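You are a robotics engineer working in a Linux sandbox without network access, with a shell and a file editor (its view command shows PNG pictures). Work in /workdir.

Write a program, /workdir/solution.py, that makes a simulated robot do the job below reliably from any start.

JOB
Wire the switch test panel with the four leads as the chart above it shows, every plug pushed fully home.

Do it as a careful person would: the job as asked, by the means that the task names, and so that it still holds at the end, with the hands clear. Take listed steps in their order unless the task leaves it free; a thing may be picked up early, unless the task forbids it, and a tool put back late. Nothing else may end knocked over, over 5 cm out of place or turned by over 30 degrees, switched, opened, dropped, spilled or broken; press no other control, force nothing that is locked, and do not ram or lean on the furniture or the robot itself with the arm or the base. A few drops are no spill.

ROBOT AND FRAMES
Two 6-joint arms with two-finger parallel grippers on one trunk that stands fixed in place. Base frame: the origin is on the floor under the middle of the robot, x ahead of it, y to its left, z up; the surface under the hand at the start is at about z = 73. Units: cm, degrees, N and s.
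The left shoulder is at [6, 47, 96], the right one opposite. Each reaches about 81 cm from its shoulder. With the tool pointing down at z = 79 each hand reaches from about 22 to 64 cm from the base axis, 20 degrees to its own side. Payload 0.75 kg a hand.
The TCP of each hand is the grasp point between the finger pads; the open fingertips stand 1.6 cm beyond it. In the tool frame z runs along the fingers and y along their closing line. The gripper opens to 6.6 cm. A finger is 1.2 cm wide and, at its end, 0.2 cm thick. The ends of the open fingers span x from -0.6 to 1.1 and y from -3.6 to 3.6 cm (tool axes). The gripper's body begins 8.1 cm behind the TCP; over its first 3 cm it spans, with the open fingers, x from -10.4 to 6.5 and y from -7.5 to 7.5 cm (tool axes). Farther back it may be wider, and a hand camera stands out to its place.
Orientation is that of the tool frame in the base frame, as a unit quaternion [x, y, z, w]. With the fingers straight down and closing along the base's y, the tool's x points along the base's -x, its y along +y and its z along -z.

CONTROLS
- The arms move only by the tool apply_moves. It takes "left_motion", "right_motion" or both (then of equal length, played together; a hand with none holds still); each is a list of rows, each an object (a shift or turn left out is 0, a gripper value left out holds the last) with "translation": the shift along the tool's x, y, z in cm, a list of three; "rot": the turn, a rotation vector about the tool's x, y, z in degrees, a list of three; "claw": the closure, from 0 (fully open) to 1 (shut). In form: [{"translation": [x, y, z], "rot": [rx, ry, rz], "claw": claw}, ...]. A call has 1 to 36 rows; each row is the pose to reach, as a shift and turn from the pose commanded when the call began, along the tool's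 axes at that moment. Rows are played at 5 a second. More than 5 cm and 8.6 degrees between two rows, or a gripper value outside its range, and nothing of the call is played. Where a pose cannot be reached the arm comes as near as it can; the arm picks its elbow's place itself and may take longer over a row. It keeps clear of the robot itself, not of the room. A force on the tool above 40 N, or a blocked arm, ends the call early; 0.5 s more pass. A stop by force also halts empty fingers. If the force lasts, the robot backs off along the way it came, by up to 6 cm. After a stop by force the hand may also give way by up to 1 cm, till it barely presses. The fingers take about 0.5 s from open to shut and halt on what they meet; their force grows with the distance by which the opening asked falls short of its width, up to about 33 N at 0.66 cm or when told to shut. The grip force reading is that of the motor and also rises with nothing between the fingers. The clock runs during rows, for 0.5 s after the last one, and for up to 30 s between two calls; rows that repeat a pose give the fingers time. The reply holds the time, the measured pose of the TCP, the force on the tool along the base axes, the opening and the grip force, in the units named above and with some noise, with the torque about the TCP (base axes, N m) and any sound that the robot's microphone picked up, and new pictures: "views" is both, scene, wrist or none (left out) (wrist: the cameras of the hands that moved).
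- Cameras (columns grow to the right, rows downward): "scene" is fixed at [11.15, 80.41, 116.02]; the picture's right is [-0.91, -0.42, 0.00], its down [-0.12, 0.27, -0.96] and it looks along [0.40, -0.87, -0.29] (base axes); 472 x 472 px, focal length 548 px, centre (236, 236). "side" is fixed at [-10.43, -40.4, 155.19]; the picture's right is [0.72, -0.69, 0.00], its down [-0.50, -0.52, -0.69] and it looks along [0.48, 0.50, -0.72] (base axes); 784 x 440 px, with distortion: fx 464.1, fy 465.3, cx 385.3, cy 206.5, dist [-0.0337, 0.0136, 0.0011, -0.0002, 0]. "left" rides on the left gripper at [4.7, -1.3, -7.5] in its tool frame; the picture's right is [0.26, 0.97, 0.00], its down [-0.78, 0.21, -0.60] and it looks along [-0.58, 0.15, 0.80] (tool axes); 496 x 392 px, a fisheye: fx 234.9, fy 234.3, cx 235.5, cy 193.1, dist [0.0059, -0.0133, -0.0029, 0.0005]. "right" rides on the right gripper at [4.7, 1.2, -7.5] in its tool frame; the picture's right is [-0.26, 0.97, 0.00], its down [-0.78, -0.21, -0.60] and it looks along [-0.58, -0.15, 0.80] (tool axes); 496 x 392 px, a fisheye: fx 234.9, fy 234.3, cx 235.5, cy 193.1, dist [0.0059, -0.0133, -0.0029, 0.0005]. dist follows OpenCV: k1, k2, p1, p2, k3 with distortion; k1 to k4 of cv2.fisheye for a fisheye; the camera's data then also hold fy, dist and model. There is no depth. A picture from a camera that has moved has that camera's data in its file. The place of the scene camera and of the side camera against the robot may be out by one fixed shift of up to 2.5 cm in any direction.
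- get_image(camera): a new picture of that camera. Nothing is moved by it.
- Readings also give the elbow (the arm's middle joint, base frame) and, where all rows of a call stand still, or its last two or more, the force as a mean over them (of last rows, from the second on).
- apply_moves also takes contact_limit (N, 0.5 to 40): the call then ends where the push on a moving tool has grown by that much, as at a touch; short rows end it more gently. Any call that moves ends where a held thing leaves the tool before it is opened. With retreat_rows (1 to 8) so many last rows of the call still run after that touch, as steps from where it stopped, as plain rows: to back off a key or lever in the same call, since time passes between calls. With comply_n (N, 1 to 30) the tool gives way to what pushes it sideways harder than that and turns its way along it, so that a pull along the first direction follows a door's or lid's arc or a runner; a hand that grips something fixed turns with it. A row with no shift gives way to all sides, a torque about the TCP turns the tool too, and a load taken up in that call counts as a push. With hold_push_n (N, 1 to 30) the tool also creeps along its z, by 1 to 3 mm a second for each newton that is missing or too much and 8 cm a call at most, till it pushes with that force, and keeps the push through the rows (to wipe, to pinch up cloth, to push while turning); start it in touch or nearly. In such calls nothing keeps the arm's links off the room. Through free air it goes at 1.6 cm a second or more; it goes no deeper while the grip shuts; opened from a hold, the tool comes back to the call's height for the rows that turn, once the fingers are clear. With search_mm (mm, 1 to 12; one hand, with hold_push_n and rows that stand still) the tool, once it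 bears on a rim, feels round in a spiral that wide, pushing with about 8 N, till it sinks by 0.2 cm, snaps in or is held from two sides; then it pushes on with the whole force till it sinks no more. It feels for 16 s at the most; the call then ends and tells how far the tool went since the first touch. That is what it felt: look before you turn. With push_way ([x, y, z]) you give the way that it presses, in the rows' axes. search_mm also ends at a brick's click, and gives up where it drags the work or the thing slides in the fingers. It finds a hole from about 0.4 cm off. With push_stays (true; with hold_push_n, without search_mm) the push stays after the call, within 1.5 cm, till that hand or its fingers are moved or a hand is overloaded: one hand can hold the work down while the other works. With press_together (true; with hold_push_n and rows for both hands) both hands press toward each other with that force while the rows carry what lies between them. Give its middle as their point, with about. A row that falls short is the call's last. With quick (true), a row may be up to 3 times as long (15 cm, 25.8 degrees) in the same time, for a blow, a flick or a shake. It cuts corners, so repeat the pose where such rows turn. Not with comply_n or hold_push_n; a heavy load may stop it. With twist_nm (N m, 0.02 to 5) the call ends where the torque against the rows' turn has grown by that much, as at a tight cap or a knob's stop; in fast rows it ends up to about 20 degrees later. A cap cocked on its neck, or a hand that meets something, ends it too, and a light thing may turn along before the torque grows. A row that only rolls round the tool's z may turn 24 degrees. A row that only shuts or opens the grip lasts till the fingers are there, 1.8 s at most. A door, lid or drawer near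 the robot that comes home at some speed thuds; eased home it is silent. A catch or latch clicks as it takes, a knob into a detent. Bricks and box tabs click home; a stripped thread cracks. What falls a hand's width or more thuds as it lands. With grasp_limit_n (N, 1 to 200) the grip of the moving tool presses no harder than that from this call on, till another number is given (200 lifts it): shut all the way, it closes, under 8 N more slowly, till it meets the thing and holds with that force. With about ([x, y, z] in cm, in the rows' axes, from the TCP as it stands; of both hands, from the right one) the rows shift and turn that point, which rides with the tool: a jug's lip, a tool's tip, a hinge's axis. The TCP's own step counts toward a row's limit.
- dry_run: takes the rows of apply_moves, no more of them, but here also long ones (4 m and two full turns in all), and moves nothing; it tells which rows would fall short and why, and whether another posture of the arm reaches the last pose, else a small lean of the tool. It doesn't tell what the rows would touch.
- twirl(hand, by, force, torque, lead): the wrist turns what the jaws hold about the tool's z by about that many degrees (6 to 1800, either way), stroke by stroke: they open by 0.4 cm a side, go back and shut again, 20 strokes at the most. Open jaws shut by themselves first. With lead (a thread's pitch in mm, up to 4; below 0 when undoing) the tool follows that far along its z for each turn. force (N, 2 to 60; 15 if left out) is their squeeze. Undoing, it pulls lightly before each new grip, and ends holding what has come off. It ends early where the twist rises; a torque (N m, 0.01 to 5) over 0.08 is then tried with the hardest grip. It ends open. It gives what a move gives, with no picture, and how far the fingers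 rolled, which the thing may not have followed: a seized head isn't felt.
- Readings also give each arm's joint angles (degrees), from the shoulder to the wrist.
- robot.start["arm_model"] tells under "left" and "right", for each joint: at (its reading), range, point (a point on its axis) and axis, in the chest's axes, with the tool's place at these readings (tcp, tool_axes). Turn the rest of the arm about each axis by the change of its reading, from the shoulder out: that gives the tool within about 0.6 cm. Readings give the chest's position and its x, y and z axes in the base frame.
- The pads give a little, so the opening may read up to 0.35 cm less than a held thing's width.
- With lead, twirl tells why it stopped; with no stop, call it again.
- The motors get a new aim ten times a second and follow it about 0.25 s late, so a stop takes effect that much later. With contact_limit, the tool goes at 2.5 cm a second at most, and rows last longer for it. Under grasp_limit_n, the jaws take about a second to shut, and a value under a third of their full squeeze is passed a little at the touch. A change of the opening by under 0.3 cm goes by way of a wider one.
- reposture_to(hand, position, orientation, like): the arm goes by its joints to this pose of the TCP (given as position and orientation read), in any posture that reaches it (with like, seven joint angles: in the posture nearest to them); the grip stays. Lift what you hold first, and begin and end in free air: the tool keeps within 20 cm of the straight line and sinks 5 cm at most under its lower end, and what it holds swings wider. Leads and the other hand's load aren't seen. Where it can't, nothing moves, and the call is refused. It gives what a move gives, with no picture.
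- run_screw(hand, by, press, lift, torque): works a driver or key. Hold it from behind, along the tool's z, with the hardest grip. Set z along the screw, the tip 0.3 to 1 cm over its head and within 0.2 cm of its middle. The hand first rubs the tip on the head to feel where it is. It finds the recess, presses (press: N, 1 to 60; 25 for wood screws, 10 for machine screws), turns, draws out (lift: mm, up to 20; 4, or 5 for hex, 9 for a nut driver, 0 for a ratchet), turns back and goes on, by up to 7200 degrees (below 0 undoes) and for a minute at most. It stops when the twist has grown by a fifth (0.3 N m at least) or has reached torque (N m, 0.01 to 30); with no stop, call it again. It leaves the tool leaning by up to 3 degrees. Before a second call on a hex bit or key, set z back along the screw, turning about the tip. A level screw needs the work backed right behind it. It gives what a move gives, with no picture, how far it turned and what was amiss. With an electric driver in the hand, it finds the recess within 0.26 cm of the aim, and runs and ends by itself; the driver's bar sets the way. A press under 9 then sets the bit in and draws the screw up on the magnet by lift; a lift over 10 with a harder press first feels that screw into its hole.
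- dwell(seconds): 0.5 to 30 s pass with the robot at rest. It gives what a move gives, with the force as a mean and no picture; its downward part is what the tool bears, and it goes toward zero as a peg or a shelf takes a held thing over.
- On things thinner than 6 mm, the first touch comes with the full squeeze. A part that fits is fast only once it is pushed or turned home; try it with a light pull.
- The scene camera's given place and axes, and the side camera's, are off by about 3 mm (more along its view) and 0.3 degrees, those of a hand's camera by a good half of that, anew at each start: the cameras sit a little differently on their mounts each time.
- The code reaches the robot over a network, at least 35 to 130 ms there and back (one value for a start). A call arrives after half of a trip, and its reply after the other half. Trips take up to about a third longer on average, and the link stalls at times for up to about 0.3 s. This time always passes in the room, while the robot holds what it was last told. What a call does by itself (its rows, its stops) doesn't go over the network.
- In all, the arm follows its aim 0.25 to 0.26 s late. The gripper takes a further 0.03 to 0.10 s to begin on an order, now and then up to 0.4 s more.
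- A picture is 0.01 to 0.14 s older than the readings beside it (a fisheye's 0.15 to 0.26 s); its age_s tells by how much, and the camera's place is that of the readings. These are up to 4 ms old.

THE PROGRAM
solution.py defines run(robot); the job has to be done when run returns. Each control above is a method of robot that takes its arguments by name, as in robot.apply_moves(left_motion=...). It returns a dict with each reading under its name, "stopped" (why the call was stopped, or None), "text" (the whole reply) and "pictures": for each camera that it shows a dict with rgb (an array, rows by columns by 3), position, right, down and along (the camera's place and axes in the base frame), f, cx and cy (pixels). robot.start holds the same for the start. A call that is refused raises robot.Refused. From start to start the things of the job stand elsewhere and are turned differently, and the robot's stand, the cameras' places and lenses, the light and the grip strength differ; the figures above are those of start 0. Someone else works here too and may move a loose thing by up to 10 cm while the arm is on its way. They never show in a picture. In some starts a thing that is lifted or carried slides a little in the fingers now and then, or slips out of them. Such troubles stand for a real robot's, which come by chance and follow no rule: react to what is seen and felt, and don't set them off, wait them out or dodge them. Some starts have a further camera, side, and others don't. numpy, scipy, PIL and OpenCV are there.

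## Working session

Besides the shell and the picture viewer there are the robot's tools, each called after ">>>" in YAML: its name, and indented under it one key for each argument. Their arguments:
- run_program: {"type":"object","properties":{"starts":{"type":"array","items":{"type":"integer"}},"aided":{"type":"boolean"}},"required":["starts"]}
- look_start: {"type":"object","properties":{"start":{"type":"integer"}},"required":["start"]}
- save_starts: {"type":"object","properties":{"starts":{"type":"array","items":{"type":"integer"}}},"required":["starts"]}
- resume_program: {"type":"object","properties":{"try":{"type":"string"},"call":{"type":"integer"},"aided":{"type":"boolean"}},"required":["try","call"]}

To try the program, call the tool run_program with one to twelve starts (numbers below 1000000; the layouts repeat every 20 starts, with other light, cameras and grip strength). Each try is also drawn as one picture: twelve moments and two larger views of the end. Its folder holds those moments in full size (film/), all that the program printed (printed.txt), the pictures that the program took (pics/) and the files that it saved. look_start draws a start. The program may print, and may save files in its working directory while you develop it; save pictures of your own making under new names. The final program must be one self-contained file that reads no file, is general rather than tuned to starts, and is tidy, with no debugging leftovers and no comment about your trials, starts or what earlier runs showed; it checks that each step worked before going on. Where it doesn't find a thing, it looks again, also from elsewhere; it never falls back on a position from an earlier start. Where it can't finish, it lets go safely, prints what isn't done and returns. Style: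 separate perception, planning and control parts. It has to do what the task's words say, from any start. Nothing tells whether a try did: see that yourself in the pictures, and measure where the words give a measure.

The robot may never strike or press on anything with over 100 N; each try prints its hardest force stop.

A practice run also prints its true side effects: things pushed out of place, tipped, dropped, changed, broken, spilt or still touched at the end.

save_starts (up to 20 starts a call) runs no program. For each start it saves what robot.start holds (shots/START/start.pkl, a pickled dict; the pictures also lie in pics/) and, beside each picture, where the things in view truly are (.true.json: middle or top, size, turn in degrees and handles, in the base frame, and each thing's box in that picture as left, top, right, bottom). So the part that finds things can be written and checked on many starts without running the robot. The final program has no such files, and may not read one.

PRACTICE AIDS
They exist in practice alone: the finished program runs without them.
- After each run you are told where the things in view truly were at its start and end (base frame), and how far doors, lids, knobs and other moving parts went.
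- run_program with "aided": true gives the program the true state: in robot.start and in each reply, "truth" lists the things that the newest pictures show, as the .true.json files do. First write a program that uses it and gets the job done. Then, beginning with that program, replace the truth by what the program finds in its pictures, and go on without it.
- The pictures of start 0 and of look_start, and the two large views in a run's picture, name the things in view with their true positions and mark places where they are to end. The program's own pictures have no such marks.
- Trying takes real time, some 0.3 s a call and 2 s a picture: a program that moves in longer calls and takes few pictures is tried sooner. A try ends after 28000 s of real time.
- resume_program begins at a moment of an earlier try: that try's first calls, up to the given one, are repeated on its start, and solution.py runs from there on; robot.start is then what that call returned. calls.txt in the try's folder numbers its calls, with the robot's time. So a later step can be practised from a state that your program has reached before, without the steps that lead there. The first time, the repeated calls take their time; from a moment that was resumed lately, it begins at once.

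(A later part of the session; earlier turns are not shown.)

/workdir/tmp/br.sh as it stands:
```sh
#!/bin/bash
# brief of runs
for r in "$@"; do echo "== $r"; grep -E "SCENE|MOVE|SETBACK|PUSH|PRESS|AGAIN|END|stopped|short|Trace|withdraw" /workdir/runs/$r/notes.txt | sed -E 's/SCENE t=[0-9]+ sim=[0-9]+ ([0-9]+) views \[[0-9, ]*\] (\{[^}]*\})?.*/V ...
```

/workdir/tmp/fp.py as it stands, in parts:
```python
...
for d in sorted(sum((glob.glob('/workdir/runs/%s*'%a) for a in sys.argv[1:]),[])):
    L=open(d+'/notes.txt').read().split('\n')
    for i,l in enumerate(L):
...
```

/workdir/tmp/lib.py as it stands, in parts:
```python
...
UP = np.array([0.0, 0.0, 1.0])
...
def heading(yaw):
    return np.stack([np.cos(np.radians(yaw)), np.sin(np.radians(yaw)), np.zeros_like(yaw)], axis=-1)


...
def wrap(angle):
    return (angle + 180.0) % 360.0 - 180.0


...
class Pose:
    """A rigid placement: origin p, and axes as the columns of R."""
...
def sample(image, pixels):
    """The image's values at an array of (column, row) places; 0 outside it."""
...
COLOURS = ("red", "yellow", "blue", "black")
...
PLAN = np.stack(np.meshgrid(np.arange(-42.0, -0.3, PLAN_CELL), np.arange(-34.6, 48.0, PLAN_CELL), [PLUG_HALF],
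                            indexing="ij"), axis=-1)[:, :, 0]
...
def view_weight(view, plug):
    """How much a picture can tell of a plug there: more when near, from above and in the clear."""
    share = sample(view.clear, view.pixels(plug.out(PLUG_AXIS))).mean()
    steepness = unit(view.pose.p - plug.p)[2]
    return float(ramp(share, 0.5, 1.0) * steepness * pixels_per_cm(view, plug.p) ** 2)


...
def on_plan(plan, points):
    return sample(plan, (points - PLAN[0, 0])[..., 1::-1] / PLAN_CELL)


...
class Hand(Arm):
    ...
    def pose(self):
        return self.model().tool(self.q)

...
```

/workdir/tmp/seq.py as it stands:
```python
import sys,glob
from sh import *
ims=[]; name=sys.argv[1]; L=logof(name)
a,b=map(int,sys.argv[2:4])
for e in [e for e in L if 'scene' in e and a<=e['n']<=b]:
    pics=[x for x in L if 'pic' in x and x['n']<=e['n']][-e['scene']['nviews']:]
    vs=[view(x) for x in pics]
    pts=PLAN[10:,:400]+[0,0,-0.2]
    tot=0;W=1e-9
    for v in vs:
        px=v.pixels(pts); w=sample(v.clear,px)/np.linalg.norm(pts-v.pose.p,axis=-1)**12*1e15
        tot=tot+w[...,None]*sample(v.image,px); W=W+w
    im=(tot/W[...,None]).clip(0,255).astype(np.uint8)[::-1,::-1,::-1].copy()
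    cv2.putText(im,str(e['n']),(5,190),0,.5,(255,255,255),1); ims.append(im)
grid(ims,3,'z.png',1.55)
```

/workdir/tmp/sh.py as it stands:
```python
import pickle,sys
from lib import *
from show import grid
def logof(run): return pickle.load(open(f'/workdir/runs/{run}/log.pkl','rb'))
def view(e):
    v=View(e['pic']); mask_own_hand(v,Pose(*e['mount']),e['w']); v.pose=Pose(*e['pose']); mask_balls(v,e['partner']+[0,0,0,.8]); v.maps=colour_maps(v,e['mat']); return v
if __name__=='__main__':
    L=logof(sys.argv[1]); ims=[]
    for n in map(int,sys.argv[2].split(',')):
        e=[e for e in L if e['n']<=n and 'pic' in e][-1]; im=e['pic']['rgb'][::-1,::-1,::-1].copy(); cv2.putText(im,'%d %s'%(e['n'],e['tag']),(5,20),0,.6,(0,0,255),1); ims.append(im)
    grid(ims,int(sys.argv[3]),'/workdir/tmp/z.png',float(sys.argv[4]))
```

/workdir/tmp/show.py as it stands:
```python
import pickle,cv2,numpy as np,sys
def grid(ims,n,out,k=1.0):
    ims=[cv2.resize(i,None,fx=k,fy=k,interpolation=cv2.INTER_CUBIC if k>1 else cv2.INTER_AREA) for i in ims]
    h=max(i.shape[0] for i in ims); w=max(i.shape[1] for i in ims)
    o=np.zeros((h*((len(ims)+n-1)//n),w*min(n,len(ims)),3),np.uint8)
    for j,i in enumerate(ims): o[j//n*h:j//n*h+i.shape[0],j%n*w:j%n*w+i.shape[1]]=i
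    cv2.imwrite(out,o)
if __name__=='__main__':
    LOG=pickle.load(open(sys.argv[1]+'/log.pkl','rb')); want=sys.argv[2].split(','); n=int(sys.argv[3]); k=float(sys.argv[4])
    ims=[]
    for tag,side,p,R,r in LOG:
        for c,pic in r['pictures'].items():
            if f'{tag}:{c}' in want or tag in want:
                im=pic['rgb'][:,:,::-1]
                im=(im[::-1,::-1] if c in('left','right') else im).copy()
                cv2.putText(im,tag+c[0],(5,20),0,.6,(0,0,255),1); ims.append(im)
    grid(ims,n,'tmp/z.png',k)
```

```bash
cd /workdir/tmp && cat > cross.py <<'E'
from sh import *
import itertools,time
def passes_over(views):
    """{(top, under): points}"""
    found={}
    for view in views:
        pixels=view.pixels(PLAN-0.1*UP)
        near=(np.linalg.norm(PLAN-view.pose.p,axis=-1)<min(36.0,2.2*view.pose.p[2]))&(PLAN[...,0]<-2.5)
        plan={c:sample(view.maps[c]*view.clear,pixels) for c in COLOURS}
        plan['black']=cv2.morphologyEx(plan['black'],cv2.MORPH_OPEN,np.ones((2,2),np.uint8))
        wide={c:cv2.dilate(plan[c],np.ones((2,2),np.uint8)) for c in COLOURS}
        for top,under in itertools.permutations(COLOURS,2):
            close=cv2.dilate(plan[under],np.ones((13,13),np.uint8))>0.4
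            mask=near&close&(plan[top]>0.5)&(plan[under]<0.3)
            spots=PLAN[mask]
            if len(spots)==0: continue
            ways=heading(np.arange(0.0,180.0,7.5))
            best=np.zeros(len(spots))
            for gap in (0.5,0.9,1.4):
                steps=np.outer([1,-1],gap+np.array([0.0,0.5,1.0,1.5])).ravel()
                pts=spots[:,None,None]+ways[:,None]*steps[:,None]
                best=np.maximum(best,on_plan(wide[under],pts).min(axis=2).max(axis=1))
            best=np.minimum(best,plan[top][mask]-wide[under][mask])
            for p,b in zip(spots,best):
                if b>0.3: found.setdefault((top,under),[]).append((p,b,id(view)))
    return found
COL={'red':(40,40,220),'yellow':(0,200,230),'blue':(220,90,30),'black':(0,0,0)}
def comp(vs):
    pts=PLAN[10:,:400]+[0,0,-0.2]
    tot=0;W=1e-9
    for v in vs:
        px=v.pixels(pts); w=sample(v.clear,px)/np.linalg.norm(pts-v.pose.p,axis=-1)**12*1e15
        tot=tot+w[...,None]*sample(v.image,px); W=W+w
    return (tot/W[...,None]).clip(0,255).astype(np.uint8)[::-1,::-1,::-1].copy()
def clusters(items):
    out=[]
    for p,b,v in sorted(items,key=lambda t:-t[1]):
        for c in out:
            if np.linalg.norm(c[0]-p)<2.5: c[2]+=1; c[3].add(v); break
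        else: out.append([p,b,1,{v}])
    return out
def summary(f):
    return '; '.join('%s/%s '%k+' '.join('(%.0f,%.0f|%.2f,%d,%dv)'%(*c[0][:2],c[1],c[2],len(c[3])) for c in clusters(v)) for k,v in f.items())
def surveys(name):
    L=logof(name)
    for e in [e for e in L if 'scene' in e]:
        yield e,(lambda e=e:[view(x) for x in [x for x in L if 'pic' in x and x['n']<=e['n']][-e['scene']['nviews']:]])
if __name__=='__main__':
    import glob
    runs=sorted(sum([glob.glob('/workdir/runs/%s*'%a) for a in sys.argv[1].split(',')],[]),key=lambda r:(int(r.split('start')[1])%20,r))
    for run in runs:
        name=run.split('/')[-1]
        for e,vs in surveys(name):
            vs=vs(); t=time.time(); f=passes_over(vs); print(name,'L%d'%(int(name.split('start')[1])%20),e['n'],summary(f),'%.1fs'%(time.time()-t),flush=True)
            if len(sys.argv)<3: break
E
python cross.py 013,014,016,017,018
```

```text
017_start40 L0 8 red/black (-22,-5|0.31,1,1v) 0.1s
018_start60 L0 8 red/black (-22,-5|0.33,1,1v) 0.2s
016_start61 L1 8 red/black (-14,-8|0.42,6,1v) (-12,-14|0.39,5,1v); black/red (-16,-8|0.37,2,1v) 0.1s
017_start42 L2 8 red/blue (-20,-13|0.51,1,1v) (-16,-16|0.50,6,3v); blue/red (-15,-16|0.61,8,3v) (-20,-13|0.35,1,1v) 0.1s
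014_start43 L3 8 red/black (-16,-9|0.35,5,2v) 0.1s
017_start63 L3 8 red/black (-16,-9|0.42,5,2v) (-14,-2|0.34,2,1v) 0.1s
014_start44 L4 8 red/black (-13,-11|0.33,3,1v); black/red (-17,-5|0.38,1,1v) 0.1s
018_start64 L4 8 black/red (-17,-5|0.41,2,1v) 0.1s
018_start45 L5 8  0.1s
014_start46 L6 8  0.1s
018_start66 L6 8  0.1s
017_start47 L7 8 black/yellow (-19,15|0.53,1,1v); yellow/black (-15,16|0.45,3,1v) 0.1s
018_start67 L7 8 yellow/black (-15,16|0.44,3,2v) 0.1s
016_start48 L8 17 blue/black (-36,-7|0.37,1,1v); red/black (-11,-10|0.32,1,1v) 0.3s
017_start49 L9 8 yellow/black (-19,15|0.50,5,1v) (-13,13|0.46,5,2v); red/black (-16,-8|0.40,1,1v); black/red (-17,-8|0.40,1,1v) 0.1s
018_start69 L9 8 yellow/black (-13,13|0.55,8,2v) (-19,15|0.37,1,1v); black/yellow (-15,13|0.32,1,1v) 0.1s
013_start30 L10 17 red/black (-21,1|0.78,9,2v) (-18,-6|0.49,11,1v) (-15,-7|0.35,5,3v); black/red (-18,-7|0.49,3,1v) 0.3s
016_start50 L10 17 yellow/black (-10,22|0.34,1,1v); red/black (-21,1|0.80,11,2v) (-19,-6|0.47,7,1v) (-16,-0|0.34,3,1v) (-15,-7|0.33,5,2v) (-24,0|0.31,2,1v); black/red (-18,0|0.49,2,1v) 0.3s
013_start31 L11 8 red/blue (-23,-15|0.64,1,1v); blue/red (-22,-15|0.33,1,1v); red/black (-8,-11|0.34,3,1v) (-7,-18|0.31,2,1v) 0.1s
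014_start51 L11 8 red/blue (-23,-15|0.39,1,1v); blue/red (-22,-15|0.31,1,1v); red/black (-7,-18|0.34,3,1v) (-8,-11|0.33,2,1v); black/red (-10,-11|0.34,1,1v) 0.1s
017_start71 L11 8 red/blue (-23,-15|0.60,1,1v); red/black (-8,-11|0.38,3,1v) (-6,-18|0.37,1,1v); black/red (-10,-11|0.50,3,1v) 0.2s
013_start32 L12 8 red/blue (-18,-19|0.61,7,3v) (-23,-19|0.51,3,1v); blue/red (-19,-19|0.58,12,3v) (-23,-18|0.38,2,1v) 0.1s
017_start52 L12 8 red/blue (-18,-19|0.63,8,3v) (-23,-19|0.47,2,1v); blue/red (-19,-19|0.65,9,2v) (-23,-18|0.38,2,1v); red/black (-10,-10|0.39,2,1v) 0.1s
013_start33 L13 8  0.1s
017_start53 L13 8 red/blue (-16,-7|0.36,2,1v) 0.1s
018_start73 L13 8 red/blue (-16,-7|0.34,1,1v) 0.1s
018_start54 L14 8 red/black (-11,-7|0.43,3,1v); black/red (-12,-8|0.37,3,1v) 0.1s
018_start55 L15 8 red/blue (-23,-10|0.53,4,1v); black/red (-10,-7|0.40,1,1v) 0.1s
016_start56 L16 8  0.1s
018_start57 L17 8  0.1s
018_start58 L18 8  0.1s
018_start59 L19 17 yellow/black (-16,13|0.80,21,2v); red/black (-9,-4|0.31,1,1v); black/yellow (-17,12|0.31,1,1v) 0.3s
```

```bash
cd /workdir/tmp && cat > zc.py <<'E'
from cross import *
ims=[]
for name,n,p in [('018_start55',8,(-23,-10)),('017_start42',8,(-17,-15)),('017_start52',8,(-20,-19)),('017_start71',8,(-23,-15)),('016_start50',17,(-20,-2)),('018_start69',8,(-16,14))]:
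    e,vs=[s for s in surveys(name) if s[0]['n']==n][0]; vs=vs()
    P=np.array([*p,0.5])
    g=np.stack(np.meshgrid(np.arange(6,-6,-.04),np.arange(6,-6,-.04),[0],indexing='ij'),axis=-1)[:,:,0]+P
    vs=sorted(vs,key=lambda v:np.linalg.norm(v.pose.p-P)+50*(1-sample(v.clear,v.pixels(g)).mean()))[:3]
    for v in vs:
        im=sample(v.image,v.pixels(g)).clip(0,255).astype(np.uint8)[:,:,::-1].copy(); cv2.putText(im,name,(3,12),0,.4,(255,255,255)); ims.append(im)
grid(ims,6,'z.png',1.05)
E
python zc.py
```

```text
(no output)
```

View /workdir/tmp/z.png

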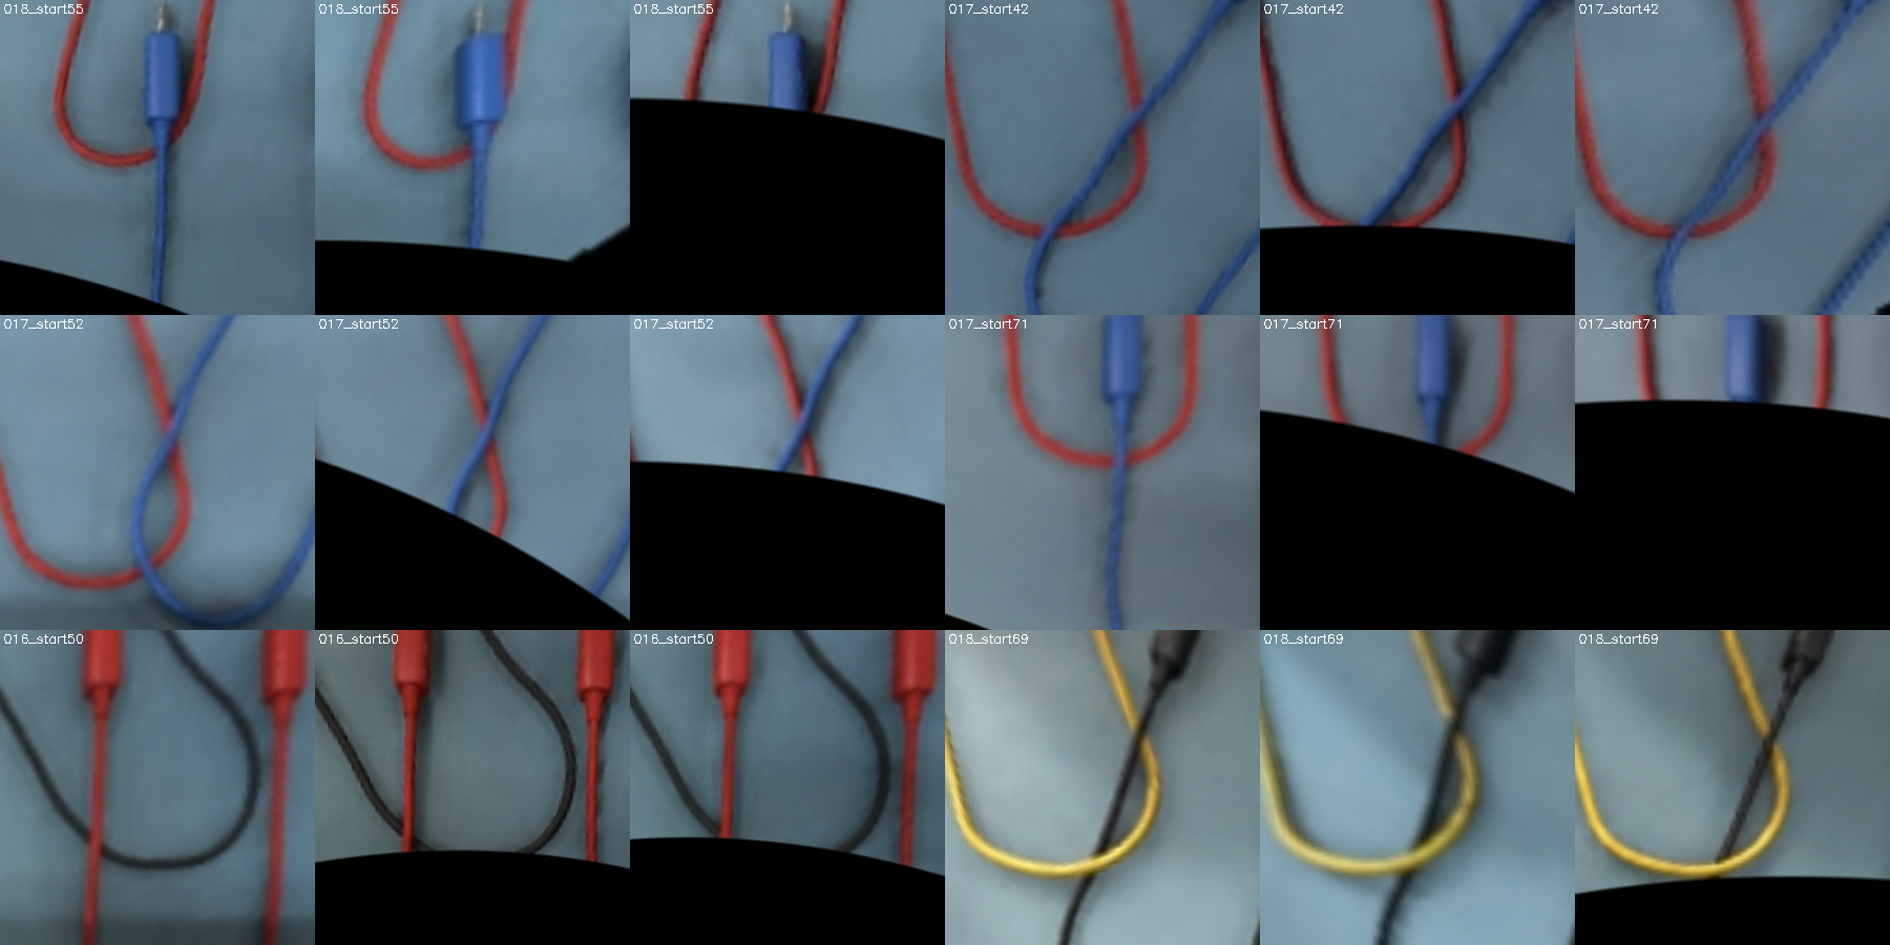

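```bash
cd /workdir/tmp && cat > tints.py <<'E'
from cross import *
import glob
T={c:[] for c in COLOURS}
for run in sorted(glob.glob('/workdir/runs/01[78]*')):
    name=run.split('/')[-1]
    e,vs=next(surveys(name)); vs=vs()
    for c,ps in e['scene']['loose'].items():
        for p,R,cov,sc in ps:
            P=Pose(p,R)
            for v in vs:
                if view_weight(v,P)>40:
                    ring=P.out([(-1.6+3*np.cos(a),3*np.sin(a),-0.6) for a in np.arange(0,6.28,.2)])
                    mat=np.median(sample(v.image,v.pixels(ring)),axis=0)
                    T[c].append(sample(v.image,v.pixels(P.out([(-1,0,0),(-1.6,0,0),(-2.2,0,0)]))).mean(0)/mat)
for c in COLOURS: print(c,len(T[c]),np.percentile(T[c],[10,50,90],axis=0).round(2).tolist())
E
python tints.py
```

```text
red 25 [[1.59, 0.43, 0.35], [1.72, 0.48, 0.4], [1.83, 0.54, 0.46]]
yellow 30 [[1.55, 1.2, 0.32], [2.0, 1.33, 0.36], [2.16, 1.41, 0.44]]
blue 38 [[0.56, 0.73, 1.11], [0.6, 0.76, 1.13], [0.64, 0.79, 1.2]]
black 23 [[0.53, 0.43, 0.39], [0.57, 0.46, 0.43], [0.65, 0.52, 0.47]]
```

```bash
cd /workdir/tmp && cat > cross2.py <<'E'
from sh import *
from cross import surveys,comp,COL
import itertools,time
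TINTS={"red":(1.72,0.48,0.4),"yellow":(2.0,1.33,0.36),"blue":(0.6,0.76,1.13),"black":(0.52,0.42,0.4)}
PATCH=np.stack(np.meshgrid(*[np.linspace(-2.6,2.6,53)]*2,[0.0],indexing='ij'),axis=-1)[:,:,0]
RADIUS=np.linalg.norm(PATCH,axis=-1)
def continuity(share):
    """(level of the two strongest ends, bottleneck/level)"""
    share=share*(RADIUS<2.6)
    angles=np.radians(np.arange(0,360,5))
    rim=np.round(26+24*np.column_stack([np.cos(angles),np.sin(angles)])).astype(int)
    values=share[rim[:,0],rim[:,1]]
    first=np.argmax(values); away=np.abs(wrap(5.0*(np.arange(72)-first)))>80
    second=np.argmax(values*away); level=values[second]
    best=0
    for part in np.arange(0.1,1.0,0.1):
        labels=ndimage.label(share>part*level,np.ones((3,3)))[0]
        if labels[tuple(rim[first])]==labels[tuple(rim[second])]: best=part
    return level,best
def judge(view,a,b,point):
    pixels=view.pixels(point+PATCH)
    if sample(view.clear,pixels).min()<0.99: return None
    patch=sample(view.image,pixels); patch=patch/np.median(patch,axis=(0,1))-1.0
    shares=patch@np.linalg.pinv(np.array([TINTS[a],TINTS[b]])-1.0)
    return [continuity(shares[...,k]) for k in (0,1)],shares
def contacts(plan,a,b):
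    wide=[cv2.dilate(plan[c],np.ones((5,5),np.uint8)) for c in (a,b)]
    both=cv2.GaussianBlur(np.minimum(*wide),(0,0),2.0)
    return PLAN[(both==ndimage.maximum_filter(both,13))&(both>0.3)&(PLAN[...,0]<-3)]
def crossings(views):
    out=[]
    for view in views:
        pixels=view.pixels(PLAN)
        near=np.linalg.norm(PLAN-view.pose.p,axis=-1)<min(34.0,1.8*view.pose.p[2])
        plan={c:sample(view.maps[c]*view.clear,pixels)*near for c in COLOURS}
        plan['black']=cv2.morphologyEx(plan['black'].astype(np.float32),cv2.MORPH_OPEN,np.ones((2,2),np.uint8))
        for a,b in itertools.combinations(COLOURS,2):
            for p in contacts({c:plan[c].astype(np.float32) for c in (a,b)},a,b):
                j=judge(view,a,b,p)
                if j: out.append((a,b,p,j[0],view,j[1]))
    return out
if __name__=='__main__':
    import glob
    runs=sorted(sum([glob.glob('/workdir/runs/%s*'%a) for a in sys.argv[1].split(',')],[]),key=lambda r:(int(r.split('start')[1])%20,r))
    ims=[]
    for run in runs:
        name=run.split('/')[-1]
        for k,(e,vs) in enumerate(surveys(name)):
            if k not in eval(sys.argv[2]): continue
            vs=vs(); f=crossings(vs)
            for a,b,p,((la,ca),(lb,cb)),v,sh in f:
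                if min(la,lb)<0.35: continue
                im=sample(v.image,v.pixels(p+PATCH)).clip(0,255).astype(np.uint8)[::-1,::-1,::-1].copy(); im=cv2.resize(im,(130,130))
                cv2.putText(im,'%s %.1f %.1f'%(a[:3],la,ca),(3,12),0,.42,(255,255,255)); cv2.putText(im,'%s %.1f %.1f'%(b[:3],lb,cb),(3,26),0,.42,(255,255,255)); cv2.putText(im,name[-2:]+' %d'%e['n'],(3,126),0,.35,(255,255,255))
                if abs(ca-cb)>0.15: cv2.rectangle(im,(0,0),(129,129),COL[a if ca>cb else b],4)
                ims.append(im)
    print(len(ims)); grid(ims[:165],15,'z.png',1.0)
E
python cross2.py 013,014,016,017,018 "[0]"
```

```text
103
```

View /workdir/tmp/z.png

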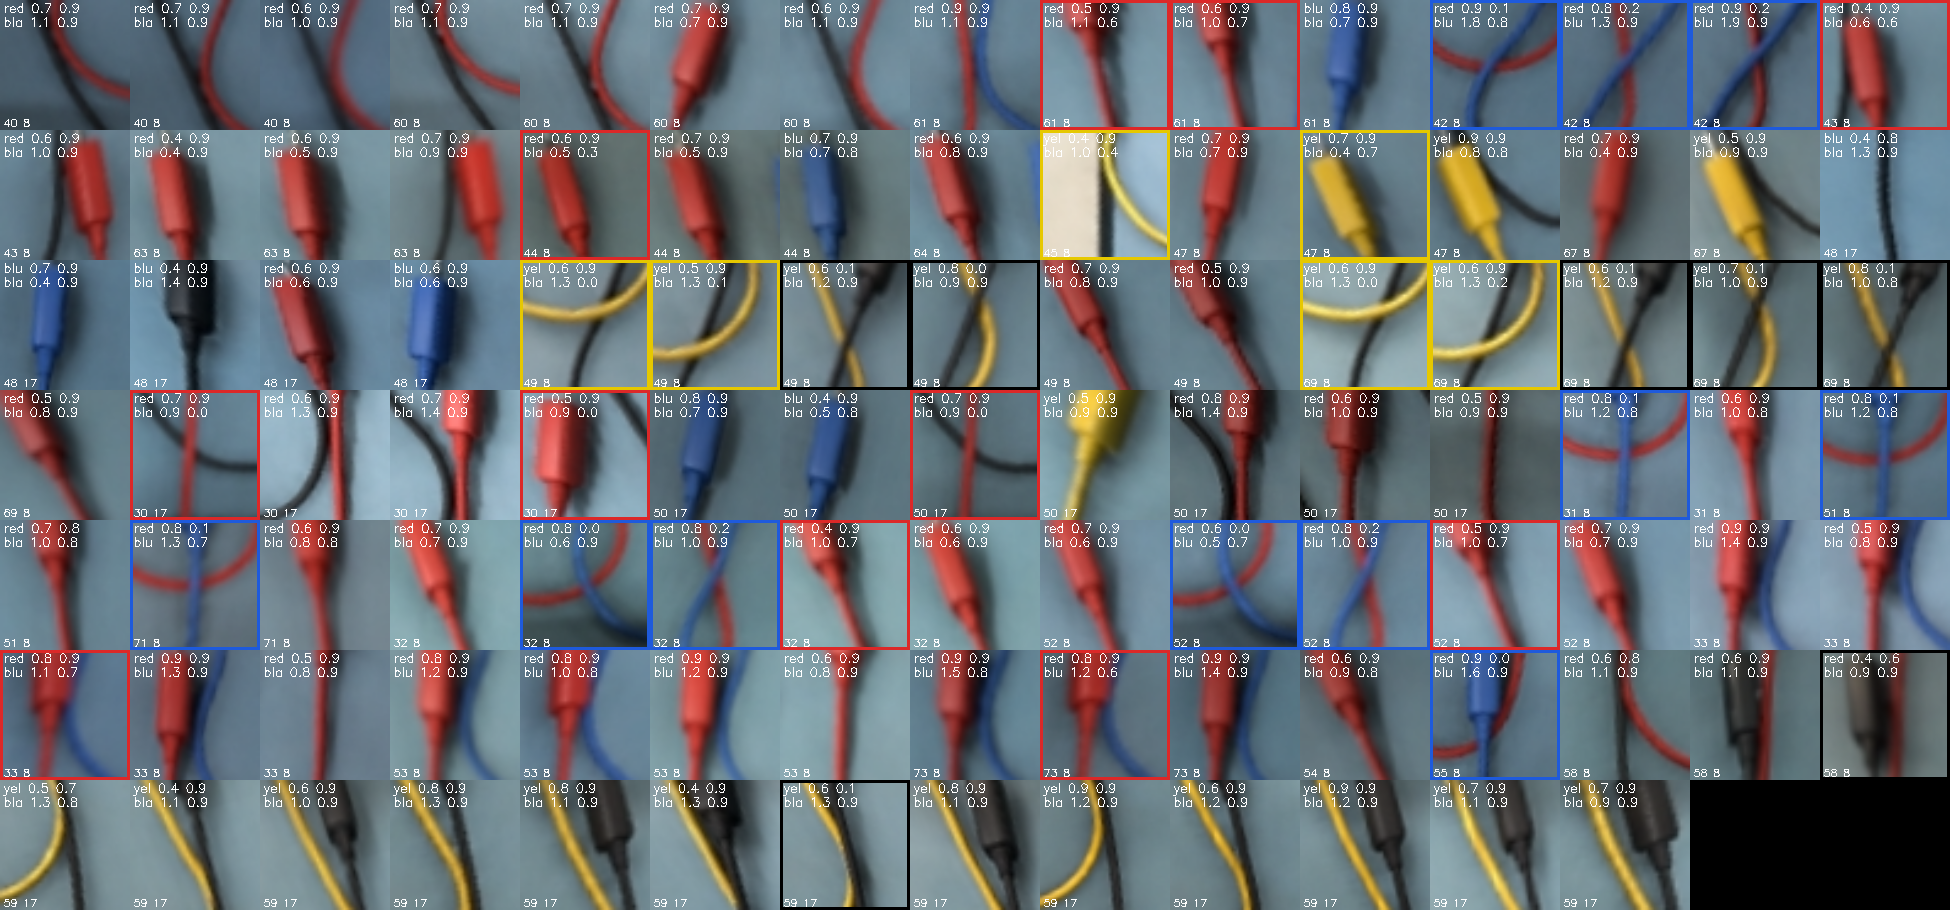

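```bash
cd /workdir/tmp && cat > cross3.py <<'E'
from sh import *
from cross import surveys,comp,COL
import itertools,time,re
TINTS={"red":(1.72,0.48,0.4),"yellow":(2.0,1.33,0.36),"blue":(0.6,0.76,1.13),"black":(0.52,0.42,0.4)}
PATCH=np.stack(np.meshgrid(*[np.linspace(-2.6,2.6,53)]*2,[0.0],indexing='ij'),axis=-1)[:,:,0]
RIM_ANGLES=np.arange(0.0,360.0,5.0)
RIM=tuple(np.round(26+24*heading(RIM_ANGLES)[:,:2]).astype(int).T)
def runs_through(share,found):
    values=share[RIM]*(cv2.dilate(found,np.ones((3,3),np.uint8))[RIM]>0.5)
    first=np.argmax(values); second=np.argmax(values*(np.abs(wrap(RIM_ANGLES-RIM_ANGLES[first]))>80))
    if values[second]<0.35 or second==first: return None
    labels=ndimage.label(share>0.4*values[second],np.ones((3,3)))[0][RIM]
    return labels[first]==labels[second]
def crossings(views):
    out=[]
    for view in views:
        pixels=view.pixels(PLAN)
        near=(np.linalg.norm(PLAN-view.pose.p,axis=-1)<min(34.0,1.8*view.pose.p[2]))&(PLAN[...,0]<-3)
        plan={c:cv2.dilate(sample(view.maps[c]*view.clear,pixels)*near,np.ones((5,5),np.uint8)) for c in COLOURS}
        for pair in itertools.combinations(COLOURS,2):
            both=cv2.GaussianBlur(np.minimum(plan[pair[0]],plan[pair[1]]),(0,0),2.0)
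            for p in PLAN[(both==ndimage.maximum_filter(both,13))&(both>0.3)]:
                px=view.pixels(p+PATCH)
                if sample(view.clear,px).min()<0.99: continue
                patch=sample(view.image,px)
                shares=(patch/np.median(patch,axis=(0,1))-1.0)@np.linalg.pinv(np.array([TINTS[c] for c in pair])-1.0)
                r=[runs_through(shares[...,k],sample(view.maps[c],px)) for k,c in enumerate(pair)]
                if None not in r and r[0]!=r[1]: out.append((*(pair if r[0] else pair[::-1]),p,view))
    return out
def brief(f):
    d={}
    for t,u,p,v in f:
        L=d.setdefault((t,u),[])
        for c in L:
            if np.linalg.norm(c[0]-p)<2.5: c[1]+=1; break
        else: L.append([p,1])
    N=dict(red='R',yellow='Y',blue='B',black='K')
    return ' '.join('%s/%s'%(N[t],N[u])+''.join('(%.0f,%.0f)x%d'%(*c[0][:2],c[1]) for c in L) for (t,u),L in d.items())
if __name__=='__main__':
    import glob
    runs=sorted(sum([glob.glob('/workdir/runs/%s*'%a) for a in sys.argv[1].split(',')],[]),key=lambda r:(int(r.split('start')[1])%20,r))
    for run in runs:
        name=run.split('/')[-1]
        moves={int(m[1]):m[2] for m in re.finditer(r'\[(\d+)\] MOVE t=\d+ (.*)',open(run+'/notes.txt').read())}
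        print('==',name)
        for k,(e,vs) in enumerate(surveys(name)):
            f=crossings(vs()); fin=[c for c,w in e['scene']['wiring'].items() if set(w)<=e['scene']['filled']]
            f=[x for x in f if x[1] not in fin or x[0] not in fin]
            m=moves.get(e['n'],''); col=m.split(' ')[0]
            tops={x[0] for x in f if x[1]==col}; unders={x[1] for x in f if x[0]==col}
            m=re.sub(r'(left|right) tilt.*cost [\d.]+|array|\s+',' ',m); m=re.sub(r'\s+',' ',m)
            if tops: print(e['n'],brief([x for x in f if col in x[:2]]),'|',m,'WOVEN' if tops&unders else 'UNDER','(fin)' if tops&set(fin) else '')
E
python cross3.py 016,017,018
```

```text
== 017_start40
== 018_start60
283 Y/B(-12,1)x2 | blue [-8.5 4.07] 40 -> 3 UNDER (fin)
== 016_start61
23 Y/K(-21,20)x1 | black [-11.15 8.28] -8 -> ( ([-19., 8.]), 0) UNDER 
== 017_start42
40 B/R(-20,-13)x1(-16,-16)x2 | red [ -3. -13.61] 13 -> ( ([-13., -10.]), -40) UNDER 
== 017_start63
== 018_start64
== 018_start45
== 018_start66
155 K/B(-23,-13)x1 | blue [-12.08 -28.74] -44 -> ( ([ -8.5, -18. ]), 20) UNDER 
173 K/B(-21,-14)x1 | blue [ -9.88 -10.22] 20 -> 3 UNDER 
363 R/Y(-16,20)x2(-9,15)x1 | yellow [-14.92 5.24] -72 -> 4 UNDER (fin)
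== 017_start47
347 R/K(-18,-12)x1(-20,-11)x1 K/Y(-16,1)x2 K/B(-16,-2)x2(-15,-5)x1 | black [-21.41 -8.52] 164 -> ( ([-20.5, -4. ]), 120) UNDER 
458 K/Y(-15,1)x1 K/B(-14,-6)x2 Y/K(-14,7)x1 | black [-2.24 12.94] 36 -> ( ([-17.5, 10. ]), 60) WOVEN (fin)
529 K/Y(-20,-2)x1(-18,3)x1(-20,0)x1 Y/K(-19,-3)x1 | yellow [-11.49 11.67] 57 -> 2 WOVEN 
== 018_start67
== 016_start48
273 B/Y(-13,-0)x1 | yellow [-8.33 -3.65] -39 -> 4 UNDER (fin)
== 017_start49
49 Y/K(-18,13)x1 K/Y(-15,13)x3 | black [-12.66 4.66] -23 -> ( ([-17.5, -16. ]), -60) WOVEN 
65 Y/K(-16,8)x1 K/R(-23,-3)x1(-20,-9)x1 K/B(-19,-13)x1 | black [-17.64 -15.37] -69 -> ( ([-25., -24.]), -60) UNDER 
80 Y/K(-18,0)x2 K/Y(-13,3)x1 K/B(-26,-15)x1(-26,-18)x2 R/K(-19,-0)x1 | black [-24.86 -23.35] -83 -> ( ([-17.5, -20. ]), -40) WOVEN 
96 K/R(-25,-12)x1 R/K(-19,-0)x2 Y/K(-19,0)x2 K/Y(-13,3)x1 K/B(-23,-13)x1 | black [-17.88 -19.84] -49 -> 6 WOVEN 
155 K/R(-17,-7)x2 K/Y(-19,-6)x1(-13,-9)x1 Y/K(-17,-13)x2 R/K(-17,-8)x1 | black [-23.53 -5.56] 173 -> 7 WOVEN 
198 Y/R(-17,-8)x2 R/K(-17,-8)x1 | red [-17.87 -0.9 ] 25 -> ( ([-26.5, 16. ]), 80) UNDER 
214 Y/R(-17,-6)x2 | red [-14.9 -6.28] -9 -> 0 UNDER 
513 Y/B(-13,-1)x1 | blue [-12.69 -0.81] 52 -> ( ([-20.5, 2. ]), -140) UNDER (fin)
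560 Y/B(-16,-0)x1 | blue [-20.69 4.75] 165 -> ( ([-20.5, -2. ]), -120) UNDER (fin)
591 B/Y(-15,0)x1 Y/B(-14,-2)x1 | blue [-20.66 0.97] -169 -> ( ([-19., -2.]), -120) WOVEN (fin)
609 B/Y(-15,1)x2 Y/B(-15,-1)x1 | blue [-20.6 1.56] -172 -> ( ([-16., 12.]), 60) WOVEN (fin)
625 Y/B(-16,1)x2 B/Y(-14,4)x2 | blue [-14.69 12.1 ] 106 -> ( ([-16., 12.]), 60) WOVEN (fin)
641 Y/B(-16,1)x2 | blue [-15.88 11.85] 91 -> 3 UNDER (fin)
== 018_start69
39 Y/K(-20,15)x2 K/Y(-15,13)x2 | black [-12.65 4.73] -21 -> ( ([-17.5, -16. ]), -60) WOVEN 
54 K/R(-23,-3)x2(-20,-9)x2 Y/K(-16,8)x1 K/Y(-10,11)x1 K/B(-18,-13)x1 | black [-17.61 -15.47] -69 -> ( ([-23.5, -26. ]), -60) WOVEN 
69 K/R(-22,-4)x1 Y/K(-18,-1)x2 K/B(-25,-15)x1(-24,-20)x1 | black [-23.54 -25.69] -83 -> 7 UNDER 
120 R/K(-16,-8)x2(-13,-7)x1 K/B(-15,-13)x5 Y/K(-13,-6)x2 K/Y(-11,-2)x4 K/R(-13,-7)x1 | black [-9.73 0.99] 68 -> ( ([-22., -10.]), 100) WOVEN 
136 K/Y(-20,-9)x1 Y/K(-19,-6)x2 R/K(-20,-6)x1(-16,-8)x1 | black [-20.85 -8.36] 126 -> 6 WOVEN 
147 K/R(-22,-6)x1(-21,-10)x1 Y/K(-21,-21)x1 K/Y(-21,-10)x2 | black [-20.98 -7.59] 100 -> ( ([-19., -18.]), 80) WOVEN 
174 Y/B(-25,-22)x2(-22,-15)x2(-19,-25)x2(-15,-14)x8(-12,-13)x1 K/B(-21,-25)x2 | blue [ -9.77 -13.23] 12 -> ( ([-26.5, -18. ]), 60) UNDER 
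223 Y/R(-26,-15)x1(-22,-8)x2 | red [-15.05 -7.79] 34 -> ( ([-26.5, -8. ]), -60) UNDER 
576 Y/B(-13,-1)x2 | blue [-9.5 1.15] 22 -> 3 UNDER (fin)
584 Y/B(-14,-1)x2 | blue [-9.5 1.15] 22 -> 3 UNDER (fin)
== 016_start50
== 017_start71
139 B/R(-23,-16)x1 | red [ -6.71 -10.52] 7 -> ( ([-26.5, 16. ]), 80) UNDER 
155 B/R(-21,-5)x3 | red [-10.57 -12.39] -43 -> 0 UNDER 
== 017_start52
== 017_start53
313 K/R(-17,20)x1 | red [-8.48 13.17] -65 -> 1 UNDER 
== 018_start73
305 K/R(-15,21)x1 | red [-11.05 13.82] -99 -> 1 UNDER 
340 R/K(-14,20)x1 | black [-22.74 6.71] -100 -> ( ([-20.5, -16. ]), -40) UNDER (fin)
371 R/K(-14,18)x1 K/R(-12,15)x1 Y/K(-11,8)x1 | black [-14.05 18.98] 110 -> ( ([-23.5, -2. ]), 20) WOVEN (fin)
385 R/K(-9,16)x1 | black [-10.38 31. ] 99 -> ( ([-14.5, -12. ]), -40) UNDER (fin)
== 018_start54
== 018_start55
8 B/R(-22,-11)x1 | red [ -5.33 -12.27] 22 -> ( ([-26.5, -14. ]), -100) UNDER 
55 R/K(-20,-4)x1 | black [-15.66 2.59] 60 -> 6 UNDER 
133 B/R(-22,-8)x1 R/B(-19,-9)x1 | red [-8.46 -4.03] 4 -> ( ([-23.5, 12. ]), 40) WOVEN 
319 B/R(-20,10)x2 | red [-17.13 3.36] -49 -> ( ([-16., 12.]), -60) UNDER 
335 B/R(-16,19)x1 | red [-15.71 11.62] -65 -> 1 UNDER 
369 R/B(-12,17)x1 | blue [-21.12 7.5 ] -91 -> ( ([-19., -4.]), 0) UNDER (fin)
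384 Y/B(-11,8)x1 | blue [-9.64 5.1 ] -71 -> ( ([-22., 4.]), 20) UNDER (fin)
399 Y/B(-14,8)x2 | blue [-20.91 1.94] -63 -> ( ([-23.5, -8. ]), -40) UNDER (fin)
414 Y/B(-11,8)x1 | blue [-21.07 13.56] -157 -> 5 UNDER (fin)
449 B/Y(-16,1)x4 Y/B(-10,7)x1 | blue [-16.35 0.37] 179 -> ( ([-20.5, 2. ]), -140) WOVEN (fin)
467 B/Y(-17,3)x3 Y/B(-14,6)x1 | yellow [-2.9 7.86] 2 -> ( ([-11.5, 10. ]), 40) WOVEN 
752 Y/B(-16,2)x4(-9,5)x2(-12,5)x1 | blue [-18.15 -3.23] -98 -> 3 UNDER 
== 016_start56
38 K/R(-19,3)x2 Y/K(-23,22)x1 K/B(-22,-14)x1 | black [-12.08 8.9 ] 51 -> 6 UNDER 
93 K/B(-20,-13)x1 | blue [-12.96 -27.12] -20 -> ( ([-11.5, -28. ]), 20) UNDER 
== 018_start57
143 R/K(-20,-4)x1 | black [-12.32 10.78] 43 -> ( ([-22., -14.]), 140) UNDER 
== 018_start58
== 018_start59
47 K/R(-17,-14)x2 | red [-7.49 -9.57] 22 -> ( ([-22., -18.]), -20) UNDER 
```

```bash
cd /workdir/tmp && python seq.py 018_start69 0 250 && cp z.png z1.png && python seq.py 018_start73 0 420 && cp z.png z2.png; ./br.sh 018_start69 018_start73 | cut -c1-150 | grep -v "AGAIN\|PRESS\|short"
```

```text
== 018_start69
 |V6   
[8] blue [ -7.83 -25.26] 35 right tilt 40  cost 3.2 -> (([ -8.5, -10. ]), 20)
[23] blue [ -3.7 -29.14] -27 right tilt 40  cost 2.2 -> (([-14.5, -28. ]), -20)
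[39] black [-12.65 4.73] -21 left tilt 40  cost 7.2 -> (([-17.5, -16. ]), -60)
[54] black [-17.61 -15.47] -69 right tilt 33  cost 7.5 -> (([-23.5, -26. ]), -60)
[69] black [-23.54 -25.69] -83 right tilt 40  cost 5.7 -> 7 ok(0.0) |V12   
[120] black [-9.73 0.99] 68 left tilt -20 rev open 1.9 cost 7.7 -> (([-22., -10.]), 100)
[136] black [-20.85 -8.36] 126 right tilt 40  FOULED cost 6.3 -> 6
[139] SETBACK the black plug is no longer where it was 
[140] withdraw the black plug is no longer where it was
[147] black [-20.98 -7.59] 100 right tilt 29  CABLE cost 8.4 -> (([-19., -18.]), 80)
[152] ! ['stopped in row 1 (right hand): the force on the tool passed its limit at 40 N (the readings are from after the stop); the commanded pose is 
[174] blue [ -9.77 -13.23] 12 right tilt 40  cost 5.1 -> (([-26.5, -18. ]), 60)
[190] black [-14.78 -15.88] 88 right tilt 40  cost 1.8 -> 6
[193] SETBACK the black plug is no longer where it was 
[194] withdraw the black plug is no longer where it was
[201] black [-14.78 -15.88] 88 right tilt 40  cost 3.8 -> 6
[204] SETBACK the black plug is no longer where it was 
[205] withdraw the black plug is no longer where it was
[212] black [-14.77 -15.91] 89 right tilt 46  cost 4.9 -> 6
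[215] SETBACK the black plug is no longer where it was 
[216] withdraw the black plug is no longer where it was
[223] red [-15.05 -7.79] 34 right tilt 5  CABLE cost 14.2 -> (([-26.5, -8. ]), -60)
[238] red [-25.35 -5.87] -27 left tilt 40  FOULED cost 14.2 -> (([-26.5, 0. ]), -100)
[253] red [-17.72 -4.45] -11 left tilt 40  cost 4.9 -> 0 ok(0.0)
[288] red [-18.41 14.11] -59 left tilt 40  FOULED cost 5.4 -> 1 ok(0.0)
[324] black [-14.81 -15.87] 89 right tilt 33  cost 5.0 -> (([-10., -16.]), 20)
[339] black [ -9.64 -15.29] 13 right tilt 40  cost 1.2 -> 6 no[375] ok(0.0)
[408] yellow [-14.29 -9.87] 24 right tilt 40  cost 4.8 -> 4 ok(15.0)
[441] yellow [-21.48 1.28] 86 left tilt -20 rev  cost 4.1 -> (([-13., 10.]), 40)
[457] blue [-15.76 -2.36] 53 right tilt 40  cost 2.1 -> (([-16., -10.]), 0)
[472] yellow [-12.51 10.38] 55 left tilt 40  cost 2.6 -> 2 ok(0.0)
[509] blue [-15.44 -26.77] -35 right tilt 40  cost 2.7 -> (([-20.5, -16. ]), 0)
[525] blue [-20.33 -15.88] -1 right tilt 40  cost 4.2 -> 5 ok(0.0)
[560] blue [-4.68 -4.8 ] 0 right tilt 30  CABLE cost 10.6 -> (([-10., 2.]), 0)
[576] blue [-9.5 1.15] 22 left tilt 40  cost 3.4 -> 3
[577] SETBACK the left arm didn't get there (out of reach) 
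[584] blue [-9.5 1.15] 22 left tilt 40  cost 5.4 -> 3 ok(0.0)
[731] ! ['stopped in row 1 (right hand): the force on the tool passed its limit at 40 N (the readings are from after the stop); the commanded pose is 
[789] MOVE none
[789] END t=2824
== 018_start73
 |V6   
[8] red [-15.25 0.16] -3 left tilt 40  cost 2.8 -> (([-23.5, 20. ]), 60)
[24] black [-4.78 8.38] 20 left tilt 40  cost 8.2 -> (([-23.5, -16. ]), -60)
[39] red [-15.39 -5.48] -35 left tilt 40  cost 1.7 -> (([-20.5, 10. ]), 20)
[54] blue [ -5.67 -17.71] -17 right tilt 40  cost 4.7 -> (([-11.5, -14. ]), -40)
[69] blue [-11.42 -14.08] -41 right tilt 40  cost 5.2 -> (([-26.5, 0. ]), 140) |V12   
[95] blue [-5.61 -7.63] 29 right tilt 40  cost 4.5 -> 5 ok(0.0) |V12   
[141] blue [-26.89 -0.44] 115 right tilt 40  cost 4.7 -> 3 ok(28.0)
[181] black [-13.78 8.67] 19 left tilt 40  cost 3.2 -> (([-20.5, -6. ]), -20)
[196] yellow [-14.11 17.24] -40 left tilt 40  cost 5.3 -> 4 ok(-15.0)
[233] yellow [-10.37 16.88] 65 left tilt 40  cost 2.1 -> 2 ok(0.0)
[269] red [-25.39 18.43] 87 left tilt 40  cost 2.4 -> 0 ok(0.0)
[305] red [-11.05 13.82] -99 left tilt 40  cost 1.9 -> 1 ok(0.0)
[340] black [-22.74 6.71] -100 left tilt 40  cost 4.6 -> (([-20.5, -16. ]), -40)
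[355] black [-7.93 10.65] -22 left tilt 40  cost 2.2 -> (([-19., -8.]), -20)
[371] black [-14.05 18.98] 110 left tilt 0  cost 6.8 -> (([-23.5, -2. ]), 20)
[378] ! ['heard: thud', 'stopped in row 9 (left hand): the held thing left the tool; the commanded pose is now the measured one']
[378] SETBACK the black plug slipped out of the fingers 
[385] black [-10.38 31. ] 99 left tilt 33  cost 10.9 -> (([-14.5, -12. ]), -40)
[400] black [-21.97 3.91] 175 left tilt 33  cost 7.4 -> (([-26.5, -18. ]), -80) |V12   
[425] black [-23.13 -11.55] -99 right tilt 0  cost 6.9 -> (([-20.5, -24. ]), -20)
[441] black [-22.22 -0.67] 78 right tilt 40  cost 1.9 -> 6 ok(0.0)
[478] black [-19.86 -20.59] -74 right tilt 40  cost 1.9 -> 7 ok(0.0)
[576] ! ['stopped in row 1 (left hand): the force on the tool passed its limit at 40 N (the readings are from after the stop); the commanded pose is n
[597] ! ['stopped in row 1 (left hand): the force on the tool passed its limit at 40 N (the readings are from after the stop); the commanded pose is n
[680] MOVE none
[680] END t=2436
```

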